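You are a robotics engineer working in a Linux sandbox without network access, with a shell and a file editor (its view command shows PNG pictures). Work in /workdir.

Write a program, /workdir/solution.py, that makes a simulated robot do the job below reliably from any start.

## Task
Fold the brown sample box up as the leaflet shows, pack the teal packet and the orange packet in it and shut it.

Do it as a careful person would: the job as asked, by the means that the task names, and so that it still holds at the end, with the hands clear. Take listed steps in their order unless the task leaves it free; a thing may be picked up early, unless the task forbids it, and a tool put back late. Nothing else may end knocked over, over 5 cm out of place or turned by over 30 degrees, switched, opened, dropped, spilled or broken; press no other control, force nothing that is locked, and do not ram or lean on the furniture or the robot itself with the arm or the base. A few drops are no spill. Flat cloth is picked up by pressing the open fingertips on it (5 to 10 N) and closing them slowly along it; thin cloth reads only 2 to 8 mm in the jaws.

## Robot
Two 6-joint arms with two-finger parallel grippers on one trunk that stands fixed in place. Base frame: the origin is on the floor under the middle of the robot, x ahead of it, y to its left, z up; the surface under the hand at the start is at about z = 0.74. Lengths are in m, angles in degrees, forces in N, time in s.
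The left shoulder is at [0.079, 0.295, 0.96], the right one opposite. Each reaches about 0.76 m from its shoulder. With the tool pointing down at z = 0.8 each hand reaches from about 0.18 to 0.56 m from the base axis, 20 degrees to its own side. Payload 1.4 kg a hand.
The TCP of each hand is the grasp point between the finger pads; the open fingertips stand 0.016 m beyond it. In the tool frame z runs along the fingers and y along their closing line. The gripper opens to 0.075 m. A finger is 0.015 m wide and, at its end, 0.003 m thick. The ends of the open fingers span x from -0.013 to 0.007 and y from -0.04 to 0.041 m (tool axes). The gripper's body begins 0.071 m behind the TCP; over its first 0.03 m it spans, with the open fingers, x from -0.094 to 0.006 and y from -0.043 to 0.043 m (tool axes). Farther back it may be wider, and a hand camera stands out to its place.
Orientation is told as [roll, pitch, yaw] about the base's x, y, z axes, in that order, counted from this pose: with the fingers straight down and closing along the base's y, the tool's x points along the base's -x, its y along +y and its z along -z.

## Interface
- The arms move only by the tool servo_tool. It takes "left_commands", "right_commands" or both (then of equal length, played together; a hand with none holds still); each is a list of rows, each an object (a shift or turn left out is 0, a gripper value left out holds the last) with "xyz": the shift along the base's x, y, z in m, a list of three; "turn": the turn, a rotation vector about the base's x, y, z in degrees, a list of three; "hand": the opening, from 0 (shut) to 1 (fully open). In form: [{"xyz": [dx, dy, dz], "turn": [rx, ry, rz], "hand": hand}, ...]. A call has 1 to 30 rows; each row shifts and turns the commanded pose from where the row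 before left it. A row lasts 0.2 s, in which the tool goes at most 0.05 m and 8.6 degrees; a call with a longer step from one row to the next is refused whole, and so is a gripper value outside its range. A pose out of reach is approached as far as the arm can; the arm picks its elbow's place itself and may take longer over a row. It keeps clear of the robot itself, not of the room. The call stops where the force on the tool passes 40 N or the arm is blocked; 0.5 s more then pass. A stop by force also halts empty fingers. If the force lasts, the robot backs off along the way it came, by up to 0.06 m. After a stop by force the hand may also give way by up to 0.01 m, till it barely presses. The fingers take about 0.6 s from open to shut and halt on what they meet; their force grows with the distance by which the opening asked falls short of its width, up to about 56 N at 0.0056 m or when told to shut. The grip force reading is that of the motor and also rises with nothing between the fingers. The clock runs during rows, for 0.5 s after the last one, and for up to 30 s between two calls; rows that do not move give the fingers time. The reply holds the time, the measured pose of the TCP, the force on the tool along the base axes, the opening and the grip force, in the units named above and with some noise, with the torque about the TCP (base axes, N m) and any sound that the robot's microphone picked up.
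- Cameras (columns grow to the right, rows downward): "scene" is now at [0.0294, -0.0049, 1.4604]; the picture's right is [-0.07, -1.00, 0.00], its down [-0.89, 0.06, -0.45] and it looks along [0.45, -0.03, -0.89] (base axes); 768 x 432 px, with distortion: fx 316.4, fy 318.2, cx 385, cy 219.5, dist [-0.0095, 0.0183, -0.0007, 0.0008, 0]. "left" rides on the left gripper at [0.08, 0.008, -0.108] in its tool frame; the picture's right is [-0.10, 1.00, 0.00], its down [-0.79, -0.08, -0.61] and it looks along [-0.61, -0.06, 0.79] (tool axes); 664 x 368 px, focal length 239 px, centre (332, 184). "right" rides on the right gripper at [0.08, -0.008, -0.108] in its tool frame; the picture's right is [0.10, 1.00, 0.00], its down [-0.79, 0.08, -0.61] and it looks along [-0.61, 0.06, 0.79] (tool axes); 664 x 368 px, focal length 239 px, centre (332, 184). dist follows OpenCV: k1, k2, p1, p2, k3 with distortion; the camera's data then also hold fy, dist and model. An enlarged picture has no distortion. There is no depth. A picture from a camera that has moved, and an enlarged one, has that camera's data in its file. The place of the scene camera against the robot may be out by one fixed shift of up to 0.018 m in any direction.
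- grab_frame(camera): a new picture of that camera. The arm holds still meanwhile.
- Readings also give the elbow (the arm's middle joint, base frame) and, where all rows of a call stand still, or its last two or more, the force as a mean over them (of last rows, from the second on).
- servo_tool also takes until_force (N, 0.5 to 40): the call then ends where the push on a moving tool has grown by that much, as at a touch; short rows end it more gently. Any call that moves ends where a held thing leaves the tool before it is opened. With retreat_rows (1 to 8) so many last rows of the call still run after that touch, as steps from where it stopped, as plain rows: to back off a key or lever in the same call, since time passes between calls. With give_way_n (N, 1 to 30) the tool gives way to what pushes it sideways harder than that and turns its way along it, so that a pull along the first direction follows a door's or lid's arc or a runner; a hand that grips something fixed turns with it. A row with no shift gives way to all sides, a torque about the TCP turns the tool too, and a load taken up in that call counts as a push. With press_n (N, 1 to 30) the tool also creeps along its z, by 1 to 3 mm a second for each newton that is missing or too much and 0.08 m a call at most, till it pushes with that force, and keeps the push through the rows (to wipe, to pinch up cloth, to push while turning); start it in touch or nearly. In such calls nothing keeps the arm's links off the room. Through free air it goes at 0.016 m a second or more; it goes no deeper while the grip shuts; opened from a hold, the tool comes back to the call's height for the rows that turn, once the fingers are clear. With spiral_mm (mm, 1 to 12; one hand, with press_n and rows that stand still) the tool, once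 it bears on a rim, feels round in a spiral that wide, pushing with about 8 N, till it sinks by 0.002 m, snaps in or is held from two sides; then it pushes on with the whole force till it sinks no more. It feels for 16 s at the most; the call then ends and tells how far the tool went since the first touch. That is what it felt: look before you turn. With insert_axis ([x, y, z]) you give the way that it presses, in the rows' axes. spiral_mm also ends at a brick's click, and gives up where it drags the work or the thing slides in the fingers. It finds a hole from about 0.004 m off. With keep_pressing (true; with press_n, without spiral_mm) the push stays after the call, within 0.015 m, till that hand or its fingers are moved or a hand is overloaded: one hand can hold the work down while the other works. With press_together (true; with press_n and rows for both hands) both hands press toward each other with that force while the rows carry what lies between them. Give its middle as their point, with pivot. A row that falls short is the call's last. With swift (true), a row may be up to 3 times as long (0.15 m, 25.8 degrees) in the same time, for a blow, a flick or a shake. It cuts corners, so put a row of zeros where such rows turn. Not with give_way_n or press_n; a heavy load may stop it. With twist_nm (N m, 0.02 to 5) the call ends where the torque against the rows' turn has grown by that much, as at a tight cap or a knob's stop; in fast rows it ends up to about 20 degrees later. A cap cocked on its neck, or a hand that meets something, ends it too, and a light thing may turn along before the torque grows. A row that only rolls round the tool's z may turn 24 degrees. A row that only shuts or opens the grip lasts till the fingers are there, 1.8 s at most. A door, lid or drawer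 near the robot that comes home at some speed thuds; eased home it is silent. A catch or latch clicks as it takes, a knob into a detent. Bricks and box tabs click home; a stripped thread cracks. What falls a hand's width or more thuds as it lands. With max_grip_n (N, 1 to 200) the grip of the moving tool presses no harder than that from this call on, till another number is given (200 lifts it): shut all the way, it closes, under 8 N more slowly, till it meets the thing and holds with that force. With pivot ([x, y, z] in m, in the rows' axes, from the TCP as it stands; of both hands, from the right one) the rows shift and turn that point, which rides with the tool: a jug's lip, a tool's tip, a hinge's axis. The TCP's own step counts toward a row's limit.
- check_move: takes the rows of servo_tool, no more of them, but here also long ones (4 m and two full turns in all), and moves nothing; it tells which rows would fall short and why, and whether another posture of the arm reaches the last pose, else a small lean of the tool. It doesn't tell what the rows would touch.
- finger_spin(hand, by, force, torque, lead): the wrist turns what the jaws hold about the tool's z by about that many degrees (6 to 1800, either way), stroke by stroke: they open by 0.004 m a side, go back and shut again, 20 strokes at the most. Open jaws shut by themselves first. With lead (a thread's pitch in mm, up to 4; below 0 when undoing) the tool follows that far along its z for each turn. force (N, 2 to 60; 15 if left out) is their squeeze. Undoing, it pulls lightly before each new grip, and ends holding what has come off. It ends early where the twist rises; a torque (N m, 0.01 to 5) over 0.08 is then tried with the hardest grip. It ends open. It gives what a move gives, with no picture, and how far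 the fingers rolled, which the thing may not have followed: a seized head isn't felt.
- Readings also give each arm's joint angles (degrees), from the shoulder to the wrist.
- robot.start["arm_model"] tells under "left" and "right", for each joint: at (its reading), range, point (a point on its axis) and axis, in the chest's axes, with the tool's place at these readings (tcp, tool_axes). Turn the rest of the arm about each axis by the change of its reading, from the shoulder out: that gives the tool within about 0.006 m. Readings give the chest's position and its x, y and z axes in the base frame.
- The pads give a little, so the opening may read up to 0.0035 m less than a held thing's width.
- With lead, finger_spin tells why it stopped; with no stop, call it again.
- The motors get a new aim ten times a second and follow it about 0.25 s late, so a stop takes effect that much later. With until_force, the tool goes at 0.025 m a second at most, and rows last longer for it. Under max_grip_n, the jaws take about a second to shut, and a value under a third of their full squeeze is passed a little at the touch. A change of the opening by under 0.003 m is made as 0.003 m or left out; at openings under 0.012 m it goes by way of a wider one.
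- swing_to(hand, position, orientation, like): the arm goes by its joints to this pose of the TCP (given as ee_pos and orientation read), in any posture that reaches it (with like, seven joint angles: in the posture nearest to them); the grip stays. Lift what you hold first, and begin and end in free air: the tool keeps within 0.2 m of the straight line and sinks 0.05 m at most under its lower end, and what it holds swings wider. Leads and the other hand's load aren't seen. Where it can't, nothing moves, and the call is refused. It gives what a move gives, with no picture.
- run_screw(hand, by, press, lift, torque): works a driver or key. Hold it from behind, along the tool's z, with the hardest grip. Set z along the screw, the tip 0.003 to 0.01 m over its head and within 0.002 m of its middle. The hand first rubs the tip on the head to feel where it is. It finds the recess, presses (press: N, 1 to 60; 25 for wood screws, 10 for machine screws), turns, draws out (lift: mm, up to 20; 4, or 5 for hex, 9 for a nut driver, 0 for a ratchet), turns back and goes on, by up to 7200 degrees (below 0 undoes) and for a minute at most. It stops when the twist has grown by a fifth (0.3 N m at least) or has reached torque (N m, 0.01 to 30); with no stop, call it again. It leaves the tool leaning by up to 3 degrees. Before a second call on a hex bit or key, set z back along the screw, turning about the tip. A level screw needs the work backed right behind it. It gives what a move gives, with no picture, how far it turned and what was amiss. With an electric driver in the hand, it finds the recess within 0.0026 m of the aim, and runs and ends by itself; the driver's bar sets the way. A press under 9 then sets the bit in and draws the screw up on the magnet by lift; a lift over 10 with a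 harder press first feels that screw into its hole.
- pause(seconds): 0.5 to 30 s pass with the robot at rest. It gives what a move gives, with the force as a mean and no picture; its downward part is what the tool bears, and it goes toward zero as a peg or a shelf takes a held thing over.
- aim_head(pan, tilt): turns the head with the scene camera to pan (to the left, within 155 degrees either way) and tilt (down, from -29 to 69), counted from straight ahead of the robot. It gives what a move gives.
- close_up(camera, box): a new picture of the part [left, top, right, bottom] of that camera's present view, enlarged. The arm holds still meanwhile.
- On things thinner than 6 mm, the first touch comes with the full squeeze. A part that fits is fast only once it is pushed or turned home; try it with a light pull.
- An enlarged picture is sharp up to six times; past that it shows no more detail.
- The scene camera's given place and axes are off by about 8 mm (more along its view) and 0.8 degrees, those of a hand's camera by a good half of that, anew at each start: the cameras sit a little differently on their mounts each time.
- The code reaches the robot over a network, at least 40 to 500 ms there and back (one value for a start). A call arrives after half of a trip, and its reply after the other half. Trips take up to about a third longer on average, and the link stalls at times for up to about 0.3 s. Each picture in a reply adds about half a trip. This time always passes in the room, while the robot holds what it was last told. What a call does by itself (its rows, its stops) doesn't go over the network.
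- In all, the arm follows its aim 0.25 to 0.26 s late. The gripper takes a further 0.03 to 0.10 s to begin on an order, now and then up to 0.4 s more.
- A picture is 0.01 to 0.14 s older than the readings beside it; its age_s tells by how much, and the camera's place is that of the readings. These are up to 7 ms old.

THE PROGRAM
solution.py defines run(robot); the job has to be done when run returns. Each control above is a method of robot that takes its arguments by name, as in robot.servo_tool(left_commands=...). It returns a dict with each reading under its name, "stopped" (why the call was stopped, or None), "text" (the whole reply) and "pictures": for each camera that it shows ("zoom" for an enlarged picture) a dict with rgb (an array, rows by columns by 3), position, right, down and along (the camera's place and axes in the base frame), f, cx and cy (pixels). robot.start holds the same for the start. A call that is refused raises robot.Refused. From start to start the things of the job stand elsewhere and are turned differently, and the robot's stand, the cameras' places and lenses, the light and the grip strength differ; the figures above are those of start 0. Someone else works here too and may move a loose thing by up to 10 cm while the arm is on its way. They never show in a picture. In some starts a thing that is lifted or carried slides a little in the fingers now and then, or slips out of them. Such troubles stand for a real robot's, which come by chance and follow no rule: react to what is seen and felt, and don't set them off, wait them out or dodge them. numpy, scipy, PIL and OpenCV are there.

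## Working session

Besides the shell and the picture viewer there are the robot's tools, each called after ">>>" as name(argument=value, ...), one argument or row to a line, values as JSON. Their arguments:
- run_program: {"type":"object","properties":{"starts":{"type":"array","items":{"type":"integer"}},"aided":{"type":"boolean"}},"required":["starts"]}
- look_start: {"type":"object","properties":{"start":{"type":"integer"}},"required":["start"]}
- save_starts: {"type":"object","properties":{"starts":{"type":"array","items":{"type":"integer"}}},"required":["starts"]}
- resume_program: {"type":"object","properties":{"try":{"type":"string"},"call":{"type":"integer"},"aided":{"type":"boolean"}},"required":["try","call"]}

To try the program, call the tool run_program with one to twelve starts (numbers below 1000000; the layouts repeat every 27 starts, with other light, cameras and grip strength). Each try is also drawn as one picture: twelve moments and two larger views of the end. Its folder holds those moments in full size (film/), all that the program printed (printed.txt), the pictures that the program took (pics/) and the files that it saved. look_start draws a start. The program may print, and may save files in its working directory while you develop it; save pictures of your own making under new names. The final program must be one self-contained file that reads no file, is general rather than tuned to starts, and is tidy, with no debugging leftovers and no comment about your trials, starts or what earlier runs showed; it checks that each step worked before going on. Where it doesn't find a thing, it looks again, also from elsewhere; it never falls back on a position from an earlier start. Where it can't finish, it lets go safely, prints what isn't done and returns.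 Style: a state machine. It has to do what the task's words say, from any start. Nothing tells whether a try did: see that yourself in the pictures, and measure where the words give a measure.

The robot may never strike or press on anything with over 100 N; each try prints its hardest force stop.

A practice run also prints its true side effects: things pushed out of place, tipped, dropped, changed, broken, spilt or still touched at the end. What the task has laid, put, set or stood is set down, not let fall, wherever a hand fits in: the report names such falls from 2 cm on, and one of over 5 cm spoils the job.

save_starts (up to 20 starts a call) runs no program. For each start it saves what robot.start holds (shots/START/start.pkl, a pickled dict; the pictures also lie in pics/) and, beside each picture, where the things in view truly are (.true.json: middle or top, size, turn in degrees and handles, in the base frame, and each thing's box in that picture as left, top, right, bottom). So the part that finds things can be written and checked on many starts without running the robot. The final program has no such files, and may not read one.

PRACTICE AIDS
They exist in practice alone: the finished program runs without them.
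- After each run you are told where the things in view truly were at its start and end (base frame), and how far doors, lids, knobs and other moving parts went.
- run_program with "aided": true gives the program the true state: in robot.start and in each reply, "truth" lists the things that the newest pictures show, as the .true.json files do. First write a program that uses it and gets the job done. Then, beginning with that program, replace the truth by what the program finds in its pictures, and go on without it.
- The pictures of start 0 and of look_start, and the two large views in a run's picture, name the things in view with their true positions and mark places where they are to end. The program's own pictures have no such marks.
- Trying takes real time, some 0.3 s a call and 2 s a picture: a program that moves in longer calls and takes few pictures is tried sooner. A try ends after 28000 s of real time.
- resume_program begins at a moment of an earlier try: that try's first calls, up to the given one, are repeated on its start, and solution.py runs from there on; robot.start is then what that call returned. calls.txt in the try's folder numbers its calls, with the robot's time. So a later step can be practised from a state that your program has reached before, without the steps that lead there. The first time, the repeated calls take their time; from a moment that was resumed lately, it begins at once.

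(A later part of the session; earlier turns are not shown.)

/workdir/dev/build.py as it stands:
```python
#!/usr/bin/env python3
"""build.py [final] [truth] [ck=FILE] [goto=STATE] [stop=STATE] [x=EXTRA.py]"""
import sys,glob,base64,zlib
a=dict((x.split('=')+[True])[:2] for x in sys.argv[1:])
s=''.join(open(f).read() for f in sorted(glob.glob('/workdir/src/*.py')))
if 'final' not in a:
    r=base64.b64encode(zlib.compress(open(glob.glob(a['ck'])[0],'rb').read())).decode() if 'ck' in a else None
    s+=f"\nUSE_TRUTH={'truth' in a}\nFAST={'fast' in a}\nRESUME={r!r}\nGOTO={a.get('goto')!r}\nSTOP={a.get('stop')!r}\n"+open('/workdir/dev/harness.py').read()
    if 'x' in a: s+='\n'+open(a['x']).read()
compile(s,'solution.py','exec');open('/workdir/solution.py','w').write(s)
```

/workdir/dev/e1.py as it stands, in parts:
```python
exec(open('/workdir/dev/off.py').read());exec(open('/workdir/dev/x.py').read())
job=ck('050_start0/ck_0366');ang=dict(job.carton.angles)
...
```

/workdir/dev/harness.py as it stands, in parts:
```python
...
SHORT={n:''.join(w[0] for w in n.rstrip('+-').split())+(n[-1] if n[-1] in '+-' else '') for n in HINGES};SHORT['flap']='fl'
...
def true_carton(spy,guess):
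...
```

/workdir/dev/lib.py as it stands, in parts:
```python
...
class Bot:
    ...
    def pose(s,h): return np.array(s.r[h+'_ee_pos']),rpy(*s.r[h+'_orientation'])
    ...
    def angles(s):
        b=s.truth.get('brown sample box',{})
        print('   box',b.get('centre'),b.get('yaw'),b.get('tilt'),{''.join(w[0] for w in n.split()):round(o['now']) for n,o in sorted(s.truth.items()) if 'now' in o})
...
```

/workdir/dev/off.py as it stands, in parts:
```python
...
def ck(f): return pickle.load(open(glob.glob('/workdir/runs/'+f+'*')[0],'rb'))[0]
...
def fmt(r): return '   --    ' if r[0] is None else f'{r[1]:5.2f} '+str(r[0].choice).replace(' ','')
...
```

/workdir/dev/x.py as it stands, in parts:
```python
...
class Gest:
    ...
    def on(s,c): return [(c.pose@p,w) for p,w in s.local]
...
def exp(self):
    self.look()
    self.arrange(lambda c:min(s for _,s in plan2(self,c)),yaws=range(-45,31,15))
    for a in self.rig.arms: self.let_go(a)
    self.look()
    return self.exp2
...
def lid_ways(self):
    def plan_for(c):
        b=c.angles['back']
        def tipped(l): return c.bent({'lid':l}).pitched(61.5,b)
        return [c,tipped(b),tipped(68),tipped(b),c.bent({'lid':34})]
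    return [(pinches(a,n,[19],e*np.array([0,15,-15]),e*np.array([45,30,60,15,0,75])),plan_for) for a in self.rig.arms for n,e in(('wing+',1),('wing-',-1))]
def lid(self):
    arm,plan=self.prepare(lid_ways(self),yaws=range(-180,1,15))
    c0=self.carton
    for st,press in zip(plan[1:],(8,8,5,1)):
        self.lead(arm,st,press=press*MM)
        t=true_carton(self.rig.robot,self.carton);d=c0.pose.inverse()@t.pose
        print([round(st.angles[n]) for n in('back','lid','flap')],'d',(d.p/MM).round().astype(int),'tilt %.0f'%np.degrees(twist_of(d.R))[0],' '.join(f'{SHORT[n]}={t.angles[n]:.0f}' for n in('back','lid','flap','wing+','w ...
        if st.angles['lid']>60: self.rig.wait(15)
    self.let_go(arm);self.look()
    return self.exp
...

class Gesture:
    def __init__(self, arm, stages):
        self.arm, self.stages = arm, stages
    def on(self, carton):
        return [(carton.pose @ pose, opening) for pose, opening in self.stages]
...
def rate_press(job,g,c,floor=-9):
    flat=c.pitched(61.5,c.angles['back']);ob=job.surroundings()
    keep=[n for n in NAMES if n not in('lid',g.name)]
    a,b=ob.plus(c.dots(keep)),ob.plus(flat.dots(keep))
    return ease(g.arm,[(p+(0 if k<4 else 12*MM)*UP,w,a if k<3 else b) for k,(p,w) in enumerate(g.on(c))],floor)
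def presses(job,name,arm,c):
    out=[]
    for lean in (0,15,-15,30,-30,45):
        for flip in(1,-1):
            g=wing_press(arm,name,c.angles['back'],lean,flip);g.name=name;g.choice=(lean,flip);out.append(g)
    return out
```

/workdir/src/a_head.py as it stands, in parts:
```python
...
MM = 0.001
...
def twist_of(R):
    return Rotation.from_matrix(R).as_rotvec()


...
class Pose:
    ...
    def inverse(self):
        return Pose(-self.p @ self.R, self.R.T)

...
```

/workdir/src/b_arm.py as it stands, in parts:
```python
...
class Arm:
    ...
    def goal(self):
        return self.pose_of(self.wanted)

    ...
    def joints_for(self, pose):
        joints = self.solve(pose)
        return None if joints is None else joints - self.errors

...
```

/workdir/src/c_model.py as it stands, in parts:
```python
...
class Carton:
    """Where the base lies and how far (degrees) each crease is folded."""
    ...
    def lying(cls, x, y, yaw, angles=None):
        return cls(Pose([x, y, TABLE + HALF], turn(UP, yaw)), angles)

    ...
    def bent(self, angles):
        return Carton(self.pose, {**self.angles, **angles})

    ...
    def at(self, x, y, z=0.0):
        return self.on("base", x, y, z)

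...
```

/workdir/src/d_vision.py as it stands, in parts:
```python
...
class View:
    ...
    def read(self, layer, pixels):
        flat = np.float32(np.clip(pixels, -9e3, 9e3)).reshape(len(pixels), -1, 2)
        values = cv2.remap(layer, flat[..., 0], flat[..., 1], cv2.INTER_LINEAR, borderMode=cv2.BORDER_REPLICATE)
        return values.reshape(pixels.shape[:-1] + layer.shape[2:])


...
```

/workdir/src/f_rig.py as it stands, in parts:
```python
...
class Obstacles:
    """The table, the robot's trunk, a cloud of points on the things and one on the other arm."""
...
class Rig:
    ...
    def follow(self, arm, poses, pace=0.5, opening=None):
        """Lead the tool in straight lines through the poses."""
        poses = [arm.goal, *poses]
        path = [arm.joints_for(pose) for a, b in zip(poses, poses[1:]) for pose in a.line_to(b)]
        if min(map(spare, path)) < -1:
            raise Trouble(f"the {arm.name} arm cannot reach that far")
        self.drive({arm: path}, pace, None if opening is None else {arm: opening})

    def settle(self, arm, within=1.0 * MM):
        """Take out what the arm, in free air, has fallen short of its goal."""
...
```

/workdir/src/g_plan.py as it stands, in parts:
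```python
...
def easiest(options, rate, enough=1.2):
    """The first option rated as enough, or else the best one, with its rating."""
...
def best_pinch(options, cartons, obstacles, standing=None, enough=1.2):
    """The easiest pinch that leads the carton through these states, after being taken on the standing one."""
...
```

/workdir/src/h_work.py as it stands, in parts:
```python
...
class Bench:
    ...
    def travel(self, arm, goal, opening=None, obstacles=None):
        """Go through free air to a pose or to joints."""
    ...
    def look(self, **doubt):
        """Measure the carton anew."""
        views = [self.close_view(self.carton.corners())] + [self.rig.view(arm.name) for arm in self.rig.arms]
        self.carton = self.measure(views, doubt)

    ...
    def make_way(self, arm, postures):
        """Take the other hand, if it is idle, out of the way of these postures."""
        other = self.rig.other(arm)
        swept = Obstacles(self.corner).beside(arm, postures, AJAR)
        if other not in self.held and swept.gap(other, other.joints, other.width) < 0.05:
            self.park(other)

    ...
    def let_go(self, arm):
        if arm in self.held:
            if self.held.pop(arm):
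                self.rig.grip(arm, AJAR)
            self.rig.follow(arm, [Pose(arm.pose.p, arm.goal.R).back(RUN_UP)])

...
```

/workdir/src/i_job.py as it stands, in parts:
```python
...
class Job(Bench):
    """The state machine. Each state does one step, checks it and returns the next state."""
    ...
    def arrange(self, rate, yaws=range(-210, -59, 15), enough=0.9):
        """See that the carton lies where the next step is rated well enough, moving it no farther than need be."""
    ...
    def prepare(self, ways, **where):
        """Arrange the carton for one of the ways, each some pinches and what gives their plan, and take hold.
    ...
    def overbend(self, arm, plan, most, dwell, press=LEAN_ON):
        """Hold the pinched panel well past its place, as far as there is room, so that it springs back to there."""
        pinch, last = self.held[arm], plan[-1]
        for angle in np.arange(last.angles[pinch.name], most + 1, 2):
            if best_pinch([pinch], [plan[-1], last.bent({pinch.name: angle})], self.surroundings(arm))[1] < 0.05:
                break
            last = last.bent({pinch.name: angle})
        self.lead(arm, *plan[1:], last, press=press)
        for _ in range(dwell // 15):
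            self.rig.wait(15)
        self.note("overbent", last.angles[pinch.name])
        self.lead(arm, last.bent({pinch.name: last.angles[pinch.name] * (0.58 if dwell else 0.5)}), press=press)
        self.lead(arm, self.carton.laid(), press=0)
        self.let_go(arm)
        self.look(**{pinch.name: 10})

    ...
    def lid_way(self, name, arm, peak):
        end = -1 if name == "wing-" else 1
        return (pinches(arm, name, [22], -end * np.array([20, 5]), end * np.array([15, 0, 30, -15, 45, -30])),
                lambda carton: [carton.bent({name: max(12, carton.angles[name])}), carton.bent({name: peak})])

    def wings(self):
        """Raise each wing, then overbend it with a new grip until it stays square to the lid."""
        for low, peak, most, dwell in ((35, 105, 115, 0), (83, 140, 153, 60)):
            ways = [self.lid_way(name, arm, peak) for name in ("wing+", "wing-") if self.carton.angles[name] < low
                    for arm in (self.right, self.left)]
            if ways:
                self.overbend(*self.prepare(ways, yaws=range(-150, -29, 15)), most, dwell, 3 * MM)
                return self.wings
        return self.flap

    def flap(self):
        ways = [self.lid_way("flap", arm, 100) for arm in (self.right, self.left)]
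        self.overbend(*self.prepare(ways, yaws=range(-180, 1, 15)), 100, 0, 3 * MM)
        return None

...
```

```bash
cd /workdir; python3 - <<'EOF'
s=open('dev/x.py').read()
s=s.replace("    keep=[n for","    if (c.at(0,185)[:2]-job.corner).min()<0: return -1\n    keep=[n for")
s+='''
def wings2(self):
    todo=[n for n in('wing+','wing-') if self.carton.angles[n]<87]
    if not todo: return self.flap
    def best(c): return easiest([g for n in todo for a in (self.right,self.left) for g in presses(self,n,a,c)],lambda g,fl:rate_press(self,g,c,fl),0.9)
    self.arrange(lambda c:best(c)[1],yaws=range(-195,1,15))
    for a in self.rig.arms: self.let_go(a)
    g,sc=best(self.carton);arm=g.arm;print(g.name,arm.name,g.choice,sc)
    self.make_way(arm,[arm.joints_for(p) for p,_ in g.on(self.carton)])
    self.travel(arm,*g.on(self.carton)[0]);self.look();c0=self.carton;st=g.on(c0)
    self.rig.follow(arm,[st[0][0]]);self.rig.settle(arm)
    def say(w):
        t=true_carton(self.rig.robot,self.carton);d=c0.pose.inverse()@t.pose
        print(w,'d',(d.p/MM).round().astype(int),np.degrees(twist_of(d.R)).round(),' '.join(f'{SHORT[n]}={t.angles[n]:.0f}' for n in('back','lid','flap','wing+','wing-')),((arm.pose.p-arm.goal.p)@c0.pose.R/MM).round().astype(int),arm.width)
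    for k in list(range(1,10))+[7,5,3,2,1,0]:
        with suppress(Slipped): self.rig.follow(arm,[st[k][0]],0.25,st[k][1])
        if k>3 or k==0: say(k)
    self.look()
    self.n_w=getattr(self,'n_w',0)+1
    return self.wings2 if self.n_w<3 else None
Job.wings2=wings2
def flap(self):
    ways = [self.lid_way("flap", arm, 100) for arm in (self.right, self.left)]
    self.overbend(*self.prepare(ways, yaws=range(-195, 1, 15)), 100, 0, 3 * MM)
    return self.lid
Job.flap=flap
'''
a=s.index("def flap(self):");b=s.index("Job.flap=flap")+len("Job.flap=flap\n")
if 'st=[(r,0,12)' in s[a:b]: s=s[:a]+s[b:]
s=s.replace("yaws=range(-45,31,15)","yaws=range(-210,31,15)").replace("self.prepare(lid_ways(self),yaws=range(-180,1,15))","self.prepare(lid_ways(self),yaws=range(-195,1,15))")
open('dev/x.py','w').write(s)
EOF
grep -n "^def \|^Job\." dev/x.py; python3 dev/build.py truth fast 'ck=runs/050_start0/ck_0415*' goto=wings2 stop=flap x=dev/x.py
```

```text
1:def key(point,tilt,opening,finger=0):
9:def scripts(c):
25:def plan2(job,c):
30:def exp(self):
36:def exp2(self):
52:Job.exp=exp;Job.exp2=exp2
53:def lid_ways(self):
59:def lid(self):
69:Job.lid=lid
78:def wing_press(arm, name, back, lean, flip):
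89:def rate_press(job,g,c,floor=-9):
95:def presses(job,name,arm,c):
102:def wings2(self):
121:Job.wings2=wings2
122:def flap(self):
126:Job.flap=flap
```

>>> resume_program(
  try="050_start0",
  call=415,
  aided=true,
)

```text
start 0: the program ran to its end; ended at 1025 s after 1 calls; force stops 0; side effects: none; picture: runs/057_start0/film.png
truly, at the start (base frame, m): brown sample box middle [0.386, -0.034, 0.741], turned -114.0 degrees; teal packet middle [0.317, 0.179, 0.749], turned -1.0 degrees; brown sample box inside top [0.388, -0.035, 0.743], turned -114.0 degrees; orange packet middle [0.532, 0.175, 0.749], turned -48.0 degrees; brown sample box right side middle [0.348, -0.122, 0.741], turned to -0.0 degrees (shut 90.0, open 0.0); brown sample box right front ear middle [0.268, -0.086, 0.741], turned to -0.0 degrees (shut 90.0, open 0.0); spool of white cord middle [0.45, 0.31, 0.763], turned 180.0 degrees; brown sample box front wall middle [0.308, 0.0, 0.741], turned to -0.0 degrees (shut 90.0, open 0.0); brown sample box wall top middle [0.283, 0.011, 0.741], turned to -0.0 degrees (shut 90.0, open 0.0); brown sample box right back ear middle [0.426, -0.156, 0.741], turned to 0.0 degrees (shut 90.0, open 0.0); brown sample box inner wall middle [0.258, 0.022, 0.741], turned to 0.0 degrees (shut 90.0, open 0.0); brown sample box left front ear middle [0.345, 0.088, 0.741], turned to -0.0 degrees (shut 90.0, open 0.0); brown sample box back wall middle [0.465, -0.069, 0.741], turned to -0.0 degrees (shut 90.0, open 0.0); brown sample box left side middle [0.425, 0.053, 0.741], turned to -0.0 degrees (shut 90.0, open 0.0); brown sample box left back ear middle [0.503, 0.019, 0.741], turned to 0.0 degrees (shut 90.0, open 0.0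); brown sample box right lid wing middle [0.507, -0.18, 0.741], turned to 0.0 degrees (shut 90.0, open 0.0)
truly, at the end (base frame, m): brown sample box middle [0.383, -0.083, 0.742], turned -95.0 degrees; teal packet middle [0.317, 0.179, 0.749], turned -1.0 degrees; brown sample box inside top [0.385, -0.083, 0.743], turned -95.0 degrees; orange packet middle [0.532, 0.175, 0.749], turned -48.0 degrees; blue shorts middle [0.494, 0.58, 0.773], its own corners (two of the hem, then the upper outer ends) [[0.449, 0.591, 0.741], [0.457, 0.462, 0.741], [0.562, 0.462, 0.746], [0.587, 0.611, 0.742]], the middle of its top edge [0.514, 0.505, 0.741], 18% lying open; spool of white cord middle [0.45, 0.31, 0.763], turned 180.0 degrees; brown sample box right side middle [0.377, -0.155, 0.766], turned to 89.8 degrees (shut 90.0, open 0.0); brown sample box right lid wing middle [0.527, -0.181, 0.8], turned to 1.0 degrees (shut 90.0, open 0.0)
truly, parts that move: brown sample box right side turns from 90 (shut) to 0 (open) degrees: -0 at the start, -0 to 90.5 on the way, 89.8 at the end; brown sample box right front ear turns from 90 (shut) to 0 (open) degrees: -0 at the start, -0 to 97.8 on the way, 89.6 at the end; brown sample box front wall turns from 90 (shut) to 0 (open) degrees: -0 at the start, -0 to 90.8 on the way, 89.5 at the end; brown sample box wall top turns from 90 (shut) to 0 (open) degrees: -0 at the start, -0 to 98.3 on the way, 80.7 at the end; brown sample box right back ear turns from 90 (shut) to 0 (open) degrees: 0 at the start, 0 to 88.5 on the way, 88.5 at the end; brown sample box inner wall turns from 90 (shut) to 0 (open) degrees: 0 at the start, 0 to 107.9 on the way, 98.3 at the end; brown sample box left front ear turns from 90 (shut)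 to 0 (open) degrees: -0 at the start, -0 to 97 on the way, 89.6 at the end; brown sample box back wall turns from 90 (shut) to 0 (open) degrees: -0 at the start, -0.2 to 74.3 on the way, 33.1 at the end
 [415 t=992] arrange (array([ 0.38 , -0.021]), -45) 0.47 
 [415 t=992] pinch right side+ 1.95 (23, 0, 0, 1) 
   !! 416 servo_tool ['left hand out of reach, approached as far as the arm can: row 18 (row ']
FAIL Trouble('a move was cut short (out of reach)') ['wings2:1882', 'arrange:1457', 'carry:1435', 'grasp:1297', 'take:1273', 'make_way:1267', 'park:1208', 'travel:1205', 'drive:924', 'play:902']
     l err [0. 0. 0.] [0. 0. 0.] w 0.063 F [1.1, 0.5, -2.0]
     r err [-0.1  0.6  4. ] [-1.6 -1.   0.2] w 0.0745 F [0.1, -0.7, -0.1]
```

```bash
cd /workdir; cat > dev/e1.py <<'EOF'
exec(open('/workdir/dev/off.py').read());exec(open('/workdir/dev/x.py').read())
job=ck('050_start0/ck_0511');ang=dict(job.carton.angles);print(job.corner)
for x in(.34,.38,.42):
 for y in (0.02,0.06):
  for yaw in (-150,-165,-180,-195,-210):
    c=Carton.lying(x,y,yaw,{**ang,'wing+':63,'wing-':63})
    r=[easiest(presses(job,n,a,c),lambda g,fl:rate_press(job,g,c,fl)) for n in('wing+','wing-') for a in job.rig.arms]
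    print(x,y,yaw,*[fmt(x) for x in r])
EOF
python3 dev/e1.py
```

```text
(np.float64(0.20832276078547643), np.float64(-0.1808009147567801))
0.34 0.02 -150 -0.35 (30,-1)  0.13 (0,1) -0.35 (30,-1)  0.47 (0,-1)
0.34 0.02 -165 -0.35 (30,-1)  0.47 (0,-1) -0.35 (30,-1)  0.47 (0,1)
0.34 0.02 -180    --      0.47 (0,1)  0.03 (15,-1)  0.47 (0,1)
0.34 0.02 -195    --      0.47 (0,1)  0.03 (15,-1)  0.47 (0,1)
0.34 0.02 -210    --        --     -0.35 (30,-1)    --    
0.34 0.06 -150 -0.35 (30,-1)    --      0.03 (15,-1)  0.47 (0,-1)
0.34 0.06 -165 -0.35 (30,-1)  0.47 (0,1)  0.03 (15,-1)  0.47 (0,-1)
0.34 0.06 -180 -0.35 (30,-1)  0.47 (0,1)  0.03 (15,-1)  0.47 (0,1)
0.34 0.06 -195 -0.35 (30,-1)  0.47 (0,1)  0.47 (0,-1)  0.47 (0,1)
0.34 0.06 -210    --        --     -0.35 (30,-1)    --    
0.38 0.02 -150    --        --     -0.35 (30,-1)  0.47 (0,1)
0.38 0.02 -165    --      0.47 (0,-1) -0.35 (30,-1)  0.47 (0,-1)
0.38 0.02 -180    --      0.47 (0,1) -0.35 (30,-1)  0.47 (0,1)
0.38 0.02 -195    --      0.47 (0,1)  0.03 (15,-1)  0.47 (0,1)
0.38 0.02 -210    --      0.47 (0,1)  0.20 (0,1)  0.47 (0,1)
0.38 0.06 -150 -0.35 (30,-1)    --     -0.35 (30,-1)  0.47 (0,-1)
0.38 0.06 -165    --      0.06 (0,-1) -0.35 (30,-1)  0.47 (0,1)
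0.38 0.06 -180    --      0.47 (0,1)  0.03 (15,-1)  0.47 (0,1)
0.38 0.06 -195    --      0.47 (0,1)  0.03 (15,-1)  0.47 (0,1)
0.38 0.06 -210 -0.53 (30,-1)  0.47 (0,1)  0.47 (0,1)  0.47 (0,1)
0.42 0.02 -150    --        --        --      0.47 (0,1)
0.42 0.02 -165    --        --        --      0.47 (0,1)
0.42 0.02 -180    --      0.47 (0,1) -0.35 (30,-1)  0.47 (0,1)
0.42 0.02 -195    --      0.47 (0,1) -0.35 (30,-1)  0.47 (0,1)
0.42 0.02 -210    --      0.47 (0,1)  0.47 (0,1)  0.47 (0,1)
0.42 0.06 -150    --        --     -0.35 (30,-1)    --    
0.42 0.06 -165    --        --     -0.35 (30,-1)  0.47 (0,1)
0.42 0.06 -180    --      0.03 (-15,1) -0.35 (30,-1)  0.47 (0,1)
0.42 0.06 -195    --      0.47 (0,1)  0.03 (15,-1)  0.47 (0,1)
0.42 0.06 -210    --      0.47 (0,1)  0.47 (0,1)  0.47 (0,1)
```

```bash
cd /workdir; sed -i 's/(0 if k<4 else 12\*MM)/(0 if k<4 else 16*MM)/' dev/x.py; python3 dev/e1.py | sed -n 13,16p; python3 dev/build.py truth fast 'ck=runs/050_start0/ck_0511*' goto=wings2 x=dev/x.py
```

```text
0.38 0.02 -165 -0.96 (45,-1)  0.47 (0,-1)  0.20 (30,-1)  1.47 (0,1)
0.38 0.02 -180 -0.96 (45,-1)  1.47 (0,1)  0.20 (30,-1)  1.47 (0,1)
0.38 0.02 -195    --      1.47 (0,1)  1.03 (15,-1)  1.47 (0,1)
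0.38 0.02 -210    --      1.47 (0,1)  1.03 (15,-1)  1.47 (0,1)
```

>>> resume_program(
  try="050_start0",
  call=511,
  aided=true,
)

```text
start 0: the program ran to its end; ended at 1617 s after 105 calls; force stops 0; side effects: none; picture: runs/058_start0/film.png
truly, at the start (base frame, m): brown sample box middle [0.386, -0.034, 0.741], turned -114.0 degrees; teal packet middle [0.317, 0.179, 0.749], turned -1.0 degrees; brown sample box inside top [0.388, -0.035, 0.743], turned -114.0 degrees; orange packet middle [0.532, 0.175, 0.749], turned -48.0 degrees; brown sample box right side middle [0.348, -0.122, 0.741], turned to -0.0 degrees (shut 90.0, open 0.0); brown sample box right front ear middle [0.268, -0.086, 0.741], turned to -0.0 degrees (shut 90.0, open 0.0); spool of white cord middle [0.45, 0.31, 0.763], turned 180.0 degrees; brown sample box front wall middle [0.308, 0.0, 0.741], turned to -0.0 degrees (shut 90.0, open 0.0); brown sample box wall top middle [0.283, 0.011, 0.741], turned to -0.0 degrees (shut 90.0, open 0.0); brown sample box right back ear middle [0.426, -0.156, 0.741], turned to 0.0 degrees (shut 90.0, open 0.0); brown sample box inner wall middle [0.258, 0.022, 0.741], turned to 0.0 degrees (shut 90.0, open 0.0); brown sample box left front ear middle [0.345, 0.088, 0.741], turned to -0.0 degrees (shut 90.0, open 0.0); brown sample box back wall middle [0.465, -0.069, 0.741], turned to -0.0 degrees (shut 90.0, open 0.0); brown sample box left side middle [0.425, 0.053, 0.741], turned to -0.0 degrees (shut 90.0, open 0.0); brown sample box left back ear middle [0.503, 0.019, 0.741], turned to 0.0 degrees (shut 90.0, open 0.0); brown sample box right lid wing middle [0.507, -0.18, 0.741], turned to 0.0 degrees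 (shut 90.0, open 0.0)
truly, at the end (base frame, m): teal packet middle [0.317, 0.179, 0.749], turned -1.0 degrees; orange packet middle [0.532, 0.175, 0.749], turned -48.0 degrees; brown sample box left side middle [0.439, -0.035, 0.798], turned to 89.5 degrees (shut 90.0, open 0.0); brown sample box left back ear middle [0.474, -0.077, 0.763], turned to 89.1 degrees (shut 90.0, open 0.0); brown sample box left lid wing middle [0.571, -0.088, 0.759], turned to 85.6 degrees (shut 90.0, open 0.0); brown sample box wall top middle [0.384, -0.09, 0.852], turned to 80.8 degrees (shut 90.0, open 0.0); brown sample box back wall middle [0.469, -0.123, 0.741], turned to 36.5 degrees (shut 90.0, open 0.0); brown sample box lid middle [0.545, -0.151, 0.742], turned to 0.0 degrees (shut 90.0, open 0.0); brown sample box front wall middle [0.367, -0.084, 0.834], turned to 89.5 degrees (shut 90.0, open 0.0); brown sample box right back ear middle [0.442, -0.16, 0.763], turned to 89.0 degrees (shut 90.0, open 0.0); brown sample box right side middle [0.389, -0.169, 0.798], turned to 89.9 degrees (shut 90.0, open 0.0); brown sample box right lid wing middle [0.523, -0.216, 0.759], turned to 84.6 degrees (shut 90.0, open 0.0); brown sample box lid flap middle [0.616, -0.178, 0.742], turned to 0.6 degrees (shut 90.0, open 0.0); leaflet middle [0.807, 0.088, 0.873], turned -86.0 degrees; blue shorts middle [0.494, 0.58, 0.773], its own corners (two of the hem, then the upper outer ends) [[0.449, 0.591, 0.741], [0.457, 0.462, 0.741], [0.562, 0.462, 0.746], [0.587, 0.611, 0.742]], the middle of its top edge [0.514, 0.505, 0.741], 18% lying open; spool of white cord middle [0.45, 0.31, 0.763], turned 180.0 degrees
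truly, parts that move: brown sample box right side turns from 90 (shut) to 0 (open) degrees: -0 at the start, -0 to 89.9 on the way, 89.9 at the end; brown sample box right front ear turns from 90 (shut) to 0 (open) degrees: -0 at the start, -0 to -0 on the way, -0 at the end; brown sample box front wall turns from 90 (shut) to 0 (open) degrees: -0 at the start, -0 to 89.5 on the way, 89.5 at the end; brown sample box wall top turns from 90 (shut) to 0 (open) degrees: -0 at the start, -0 to 80.8 on the way, 80.8 at the end; brown sample box right back ear turns from 90 (shut) to 0 (open) degrees: 0 at the start, 0 to 89.1 on the way, 89 at the end; brown sample box inner wall turns from 90 (shut) to 0 (open) degrees: 0 at the start, 0 to 0 on the way, 0 at the end; brown sample box left front ear turns from 90 (shut) to 0 (open) degrees: -0 at the start, -0 to -0 on the way, -0 at the end; brown sample box back wall turns from 90 (shut) to 0 (open) degrees: -0 at the start, -0 to 37.3 on the way, 36.5 at the end
.0 (23, 0, -30, 1) 
 [547] look d=0mm (0.385,-0.100,0.778) yaw -84.7 tilt 36.0 s+=90 fe+=90 be+=89 s-=90 fe-=90 be-=89 f=90 t=81 i=98 b=36 w+=85 w-=86
wing- right (15, -1) 1.027505988625985
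 [561] look d=8mm (0.383,-0.093,0.741) yaw -89.9 tilt 0.0 s+=90 fe+=90 be+=89 s-=90 fe-=90 be-=89 f=90 t=81 i=98 b=37 w+=85 w-=86
   ?? settle right left 3.2mm 0.2deg [ 0.1 -0.  -0.7  0.7 -0.2  0.1]
4 d [ 0 13 36] [-36.   0.  -0.] b=36 l=-0 fl=1 w+=85 w-=86 [-1  3 14] 0.0749
5 d [ 0 13 36] [-36.   0.  -0.] b=36 l=-0 fl=1 w+=85 w-=86 [-2  4 16] 0.0598
6 d [ 0 12 36] [-36.   1.  -2.] b=36 l=0 fl=1 w+=85 w-=86 [-5  6 16] 0.0476
7 d [ 0 10 36] [-36.   1.  -5.] b=36 l=-0 fl=1 w+=85 w-=89 [-7  7 16] 0.0374
8 d [ 0  9 37] [-36.   2.  -7.] b=36 l=0 fl=1 w+=85 w-=91 [-9  7 14] 0.0276
9 d [ 1  9 36] [-36.   2.  -8.] b=36 l=-0 fl=1 w+=85 w-=86 [-9  7 15] 0.0213
7 d [ 1  9 36] [-36.   2.  -8.] b=36 l=-0 fl=1 w+=85 w-=86 [-4 10 16] 0.0381
5 d [ 1  9 36] [-36.   2.  -8.] b=36 l=-0 fl=1 w+=85 w-=86 [-6 10 15] 0.0595
0 d [ 1  9 36] [-36.   2.  -8.] b=36 l=-0 fl=1 w+=85 w-=86 [0 2 1] 0.0745
 [581] look d=37mm (0.392,-0.094,0.778) yaw -97.7 tilt 36.2 s+=90 fe+=90 be+=89 s-=90 fe-=90 be-=89 f=90 t=81 i=98 b=36 w+=85 w-=86
=== 581 t=1549 wings2
 [581 t=1549] arrange (array([ 0.38 , -0.101]), -105) 1.03 
 [581 t=1549] pinch right side+ 2.0 (23, 0, -30, 1) 
 [583] look d=0mm (0.392,-0.094,0.778) yaw -97.7 tilt 36.2 s+=90 fe+=90 be+=89 s-=90 fe-=90 be-=89 f=90 t=81 i=98 b=36 w+=85 w-=86
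wing- right (15, -1) 1.0275059886259295
 [596] look d=12mm (0.389,-0.093,0.741) yaw -104.5 tilt 0.0 s+=90 fe+=90 be+=89 s-=90 fe-=90 be-=89 f=90 t=81 i=98 b=37 w+=85 w-=86
4 d [ 0 13 37] [-36.   0.  -1.] b=36 l=-0 fl=1 w+=85 w-=86 [ 0 -3 13] 0.0749
5 d [ 0 13 37] [-37.   0.  -1.] b=36 l=0 fl=1 w+=85 w-=86 [-4 -1 15] 0.0598
6 d [ 0 13 37] [-36.   0.  -1.] b=36 l=0 fl=1 w+=85 w-=86 [-7  2 15] 0.0473
7 d [ 0 13 37] [-36.   1.  -2.] b=36 l=-0 fl=1 w+=85 w-=89 [-12   2  16] 0.0374
8 d [ 1 13 37] [-36.   2.  -5.] b=36 l=0 fl=1 w+=85 w-=91 [-10   3  15] 0.0283
9 d [ 1 13 37] [-36.   2.  -6.] b=36 l=-0 fl=1 w+=85 w-=86 [-12   3  14] 0.021
7 d [ 1 13 37] [-36.   2.  -6.] b=36 l=0 fl=1 w+=85 w-=86 [-10   5  16] 0.0378
5 d [ 1 13 37] [-36.   2.  -6.] b=36 l=0 fl=1 w+=85 w-=86 [-10   6  15] 0.0602
0 d [ 1 12 37] [-36.   2.  -6.] b=36 l=0 fl=1 w+=85 w-=86 [ 2 -2 -3] 0.0749
 [616] look d=38mm (0.401,-0.097,0.778) yaw -110.6 tilt 36.5 s+=90 fe+=90 be+=89 s-=90 fe-=90 be-=89 f=90 t=81 i=98 b=36 w+=85 w-=86
=== 616 t=1617 end
```

```bash
cd /workdir; head -30 runs/058_start0/printed.txt | cut -c1-200; ls runs/058_start0/film
```

```text
 [511 t=1416] arrange (array([ 0.38 , -0.101]), -75) 1.03 
 [511 t=1416] pinch right side+ 1.95 (23, 0, 0, 1) 
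 [513] look d=0mm (0.384,-0.065,0.741) yaw -61.0 tilt 0.0 s+=90 fe+=90 be+=89 s-=90 fe-=90 be-=89 f=90 t=81 i=98 b=36 w+=85 w-=83
wing- right (15, -1) 1.0275059886259295
 [525] look d=3mm (0.377,-0.100,0.741) yaw -75.6 tilt 0.0 s+=90 fe+=90 be+=89 s-=90 fe-=90 be-=89 f=90 t=81 i=98 b=36 w+=85 w-=83
4 d [ 0 13 36] [-36.   0.  -0.] b=36 l=-0 fl=1 w+=85 w-=83 [ 0  1 14] 0.0749
5 d [ 0 13 36] [-36.   0.  -0.] b=36 l=-0 fl=1 w+=85 w-=83 [-1  4 15] 0.0595
6 d [ 0 11 36] [-36.   1.  -2.] b=36 l=-0 fl=1 w+=85 w-=88 [-4  7 15] 0.0476
7 d [ 0 10 36] [-36.   1.  -4.] b=36 l=-0 fl=1 w+=85 w-=94 [-5  7 15] 0.0381
8 d [ 1  9 36] [-36.   2.  -6.] b=36 l=0 fl=1 w+=85 w-=96 [-7  8 16] 0.028
9 d [ 1  8 37] [-36.   3.  -8.] b=36 l=-0 fl=1 w+=85 w-=86 [-7  8 14] 0.0206
7 d [ 2  7 37] [-36.   3.  -9.] b=36 l=-0 fl=1 w+=85 w-=86 [-2  8 15] 0.0374
5 d [ 2  7 36] [-36.   3.  -9.] b=36 l=-0 fl=1 w+=85 w-=86 [-1  8 16] 0.0598
0 d [ 2  7 36] [-36.   3.  -9.] b=36 l=-0 fl=1 w+=85 w-=86 [ 1 -3 -1] 0.0749
 [545] look d=37mm (0.385,-0.100,0.778) yaw -84.7 tilt 36.0 s+=90 fe+=90 be+=89 s-=90 fe-=90 be-=89 f=90 t=81 i=98 b=36 w+=85 w-=86
=== 545 t=1478 wings2
 [545 t=1478] arrange (array([ 0.38 , -0.101]), -90) 1.03 
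 [545 t=1478] pinch right side+ 2.0 (23, 0, -30, 1) 
 [547] look d=0mm (0.385,-0.100,0.778) yaw -84.7 tilt 36.0 s+=90 fe+=90 be+=89 s-=90 fe-=90 be-=89 f=90 t=81 i=98 b=36 w+=85 w-=86
wing- right (15, -1) 1.027505988625985
 [561] look d=8mm (0.383,-0.093,0.741) yaw -89.9 tilt 0.0 s+=90 fe+=90 be+=89 s-=90 fe-=90 be-=89 f=90 t=81 i=98 b=37 w+=85 w-=86
   ?? settle right left 3.2mm 0.2deg [ 0.1 -0.  -0.7  0.7 -0.2  0.1]
4 d [ 0 13 36] [-36.   0.  -0.] b=36 l=-0 fl=1 w+=85 w-=86 [-1  3 14] 0.0749
5 d [ 0 13 36] [-36.   0.  -0.] b=36 l=-0 fl=1 w+=85 w-=86 [-2  4 16] 0.0598
6 d [ 0 12 36] [-36.   1.  -2.] b=36 l=0 fl=1 w+=85 w-=86 [-5  6 16] 0.0476
7 d [ 0 10 36] [-36.   1.  -5.] b=36 l=-0 fl=1 w+=85 w-=89 [-7  7 16] 0.0374
8 d [ 0  9 37] [-36.   2.  -7.] b=36 l=0 fl=1 w+=85 w-=91 [-9  7 14] 0.0276
9 d [ 1  9 36] [-36.   2.  -8.] b=36 l=-0 fl=1 w+=85 w-=86 [-9  7 15] 0.0213
7 d [ 1  9 36] [-36.   2.  -8.] b=36 l=-0 fl=1 w+=85 w-=86 [-4 10 16] 0.0381
5 d [ 1  9 36] [-36.   2.  -8.] b=36 l=-0 fl=1 w+=85 w-=86 [-6 10 15] 0.0595
00_1414s.png
01_1414s.png
02_1489s.png
03_1489s.png
04_1489s.png
05_1489s.png
06_1567s.png
07_1567s.png
08_1567s.png
09_1567s.png
10_1617s.png
11_1617s.png
```

View /workdir/runs/058_start0/film.png

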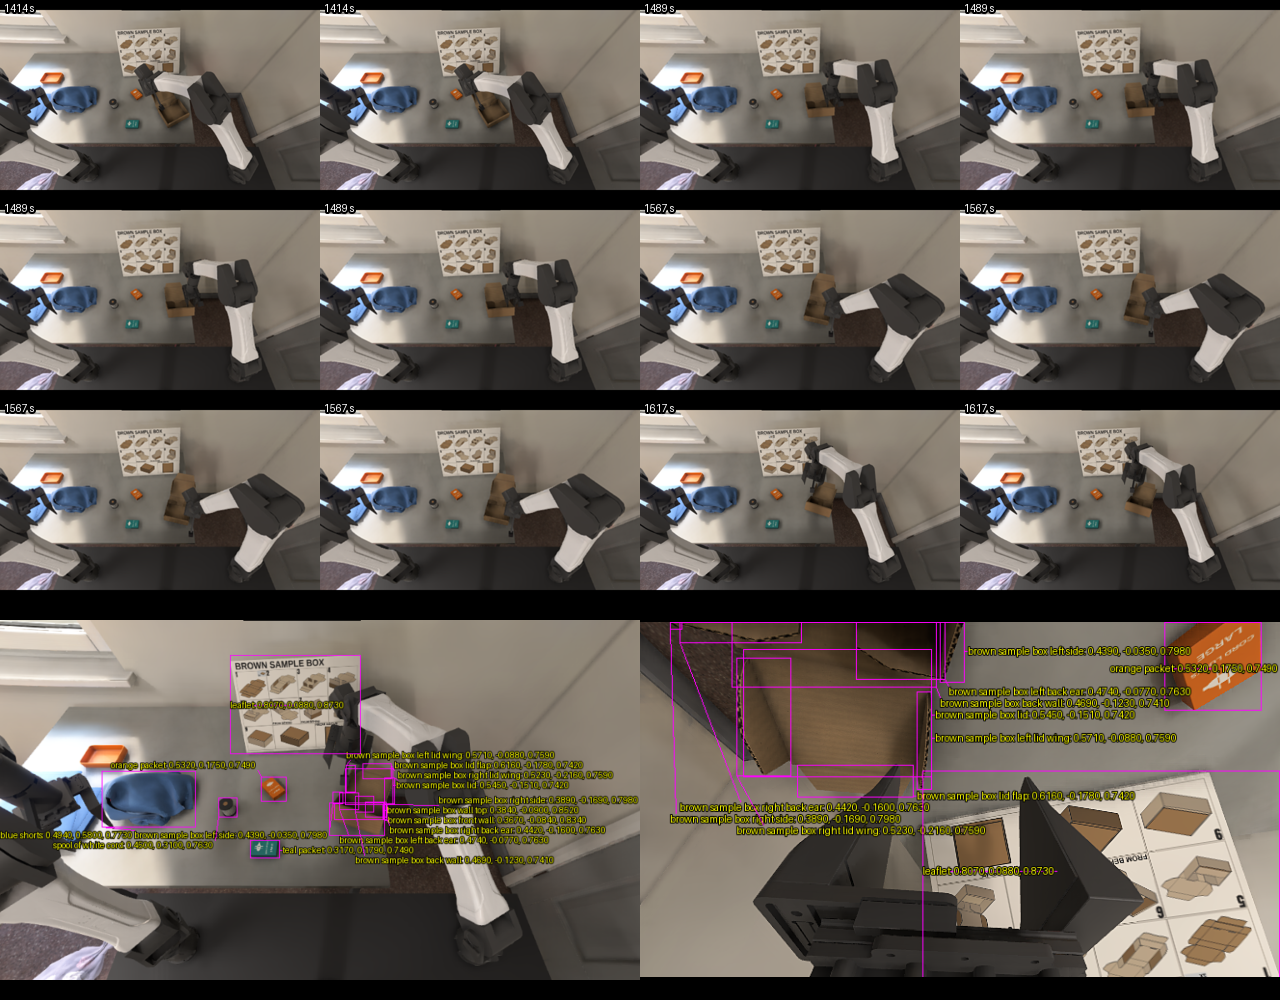

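```bash
cd /workdir; python3 - <<'EOF'
s=open('src/i_job.py').read()
s=s.replace("(0.58 if dwell else 0.5)","(0.68 if dwell else 0.58)")
s=s.replace("(83, 140, 153, 60)","(87, 147, 155, 60)")
open('src/i_job.py','w').write(s)
s=open('dev/x.py').read()
s=s[:s.index("class Gesture:")]+s[s.index("def flap(self):"):]
s=s.replace("return [c,tipped(b),tipped(68),tipped(b),c.bent({'lid':34})]","return [c,tipped(b),tipped(68),tipped(b),c.bent({'lid':38,'wing+':100,'wing-':100})]")
s+='''
def wings3(self):
    for name in ('wing-','wing+'):
        ways=[self.lid_way(name,arm,147) for arm in (self.right,self.left)]
        self.overbend(*self.prepare(ways, yaws=range(-150, -29, 15)), 155, 60, 3 * MM)
    return self.flap
Job.wings3=wings3
'''
open('dev/x.py','w').write(s)
EOF
cat > dev/e1.py <<'EOF'
exec(open('/workdir/dev/off.py').read());exec(open('/workdir/dev/x.py').read())
job=ck('050_start0/ck_0511');ang=dict(job.carton.angles)
for w in (56,85):
 for peak in (147,152):
  for x in(.38,.44):
   for yaw in list(range(-180,1,15)):
    c=Carton.lying(x,-0.06,yaw,{**ang,'wing+':w,'wing-':w});ob=Obstacles((0.208,-.18))
    r=[best_pinch(o,p(c),ob,c) for o,p in [job.lid_way(n,a,peak) for n in('wing+','wing-') for a in(L,Rt)]]
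    if max(x[1] for x in r)>0.3: print(w,peak,x,yaw,*[fmt(x) for x in r])
EOF
python3 dev/e1.py
```

```text
56 147 0.38 -60    --      0.39 (22,-5,0,1)    --      0.64 (22,20,0,-1)
56 147 0.38 -45    --      0.39 (22,-5,0,1)    --      0.39 (22,5,0,-1)
85 147 0.38 -180    --     -0.19 (22,-20,45,-1) -0.19 (22,20,15,-1)  0.44 (22,20,-15,-1)
85 147 0.38 -165 -0.38 (22,-20,-30,1)    --     -0.19 (22,5,15,-1)  0.44 (22,20,-15,-1)
85 147 0.38 -150 -0.38 (22,-20,-30,1)    --     -0.19 (22,5,15,-1)  0.36 (22,20,-15,-1)
```

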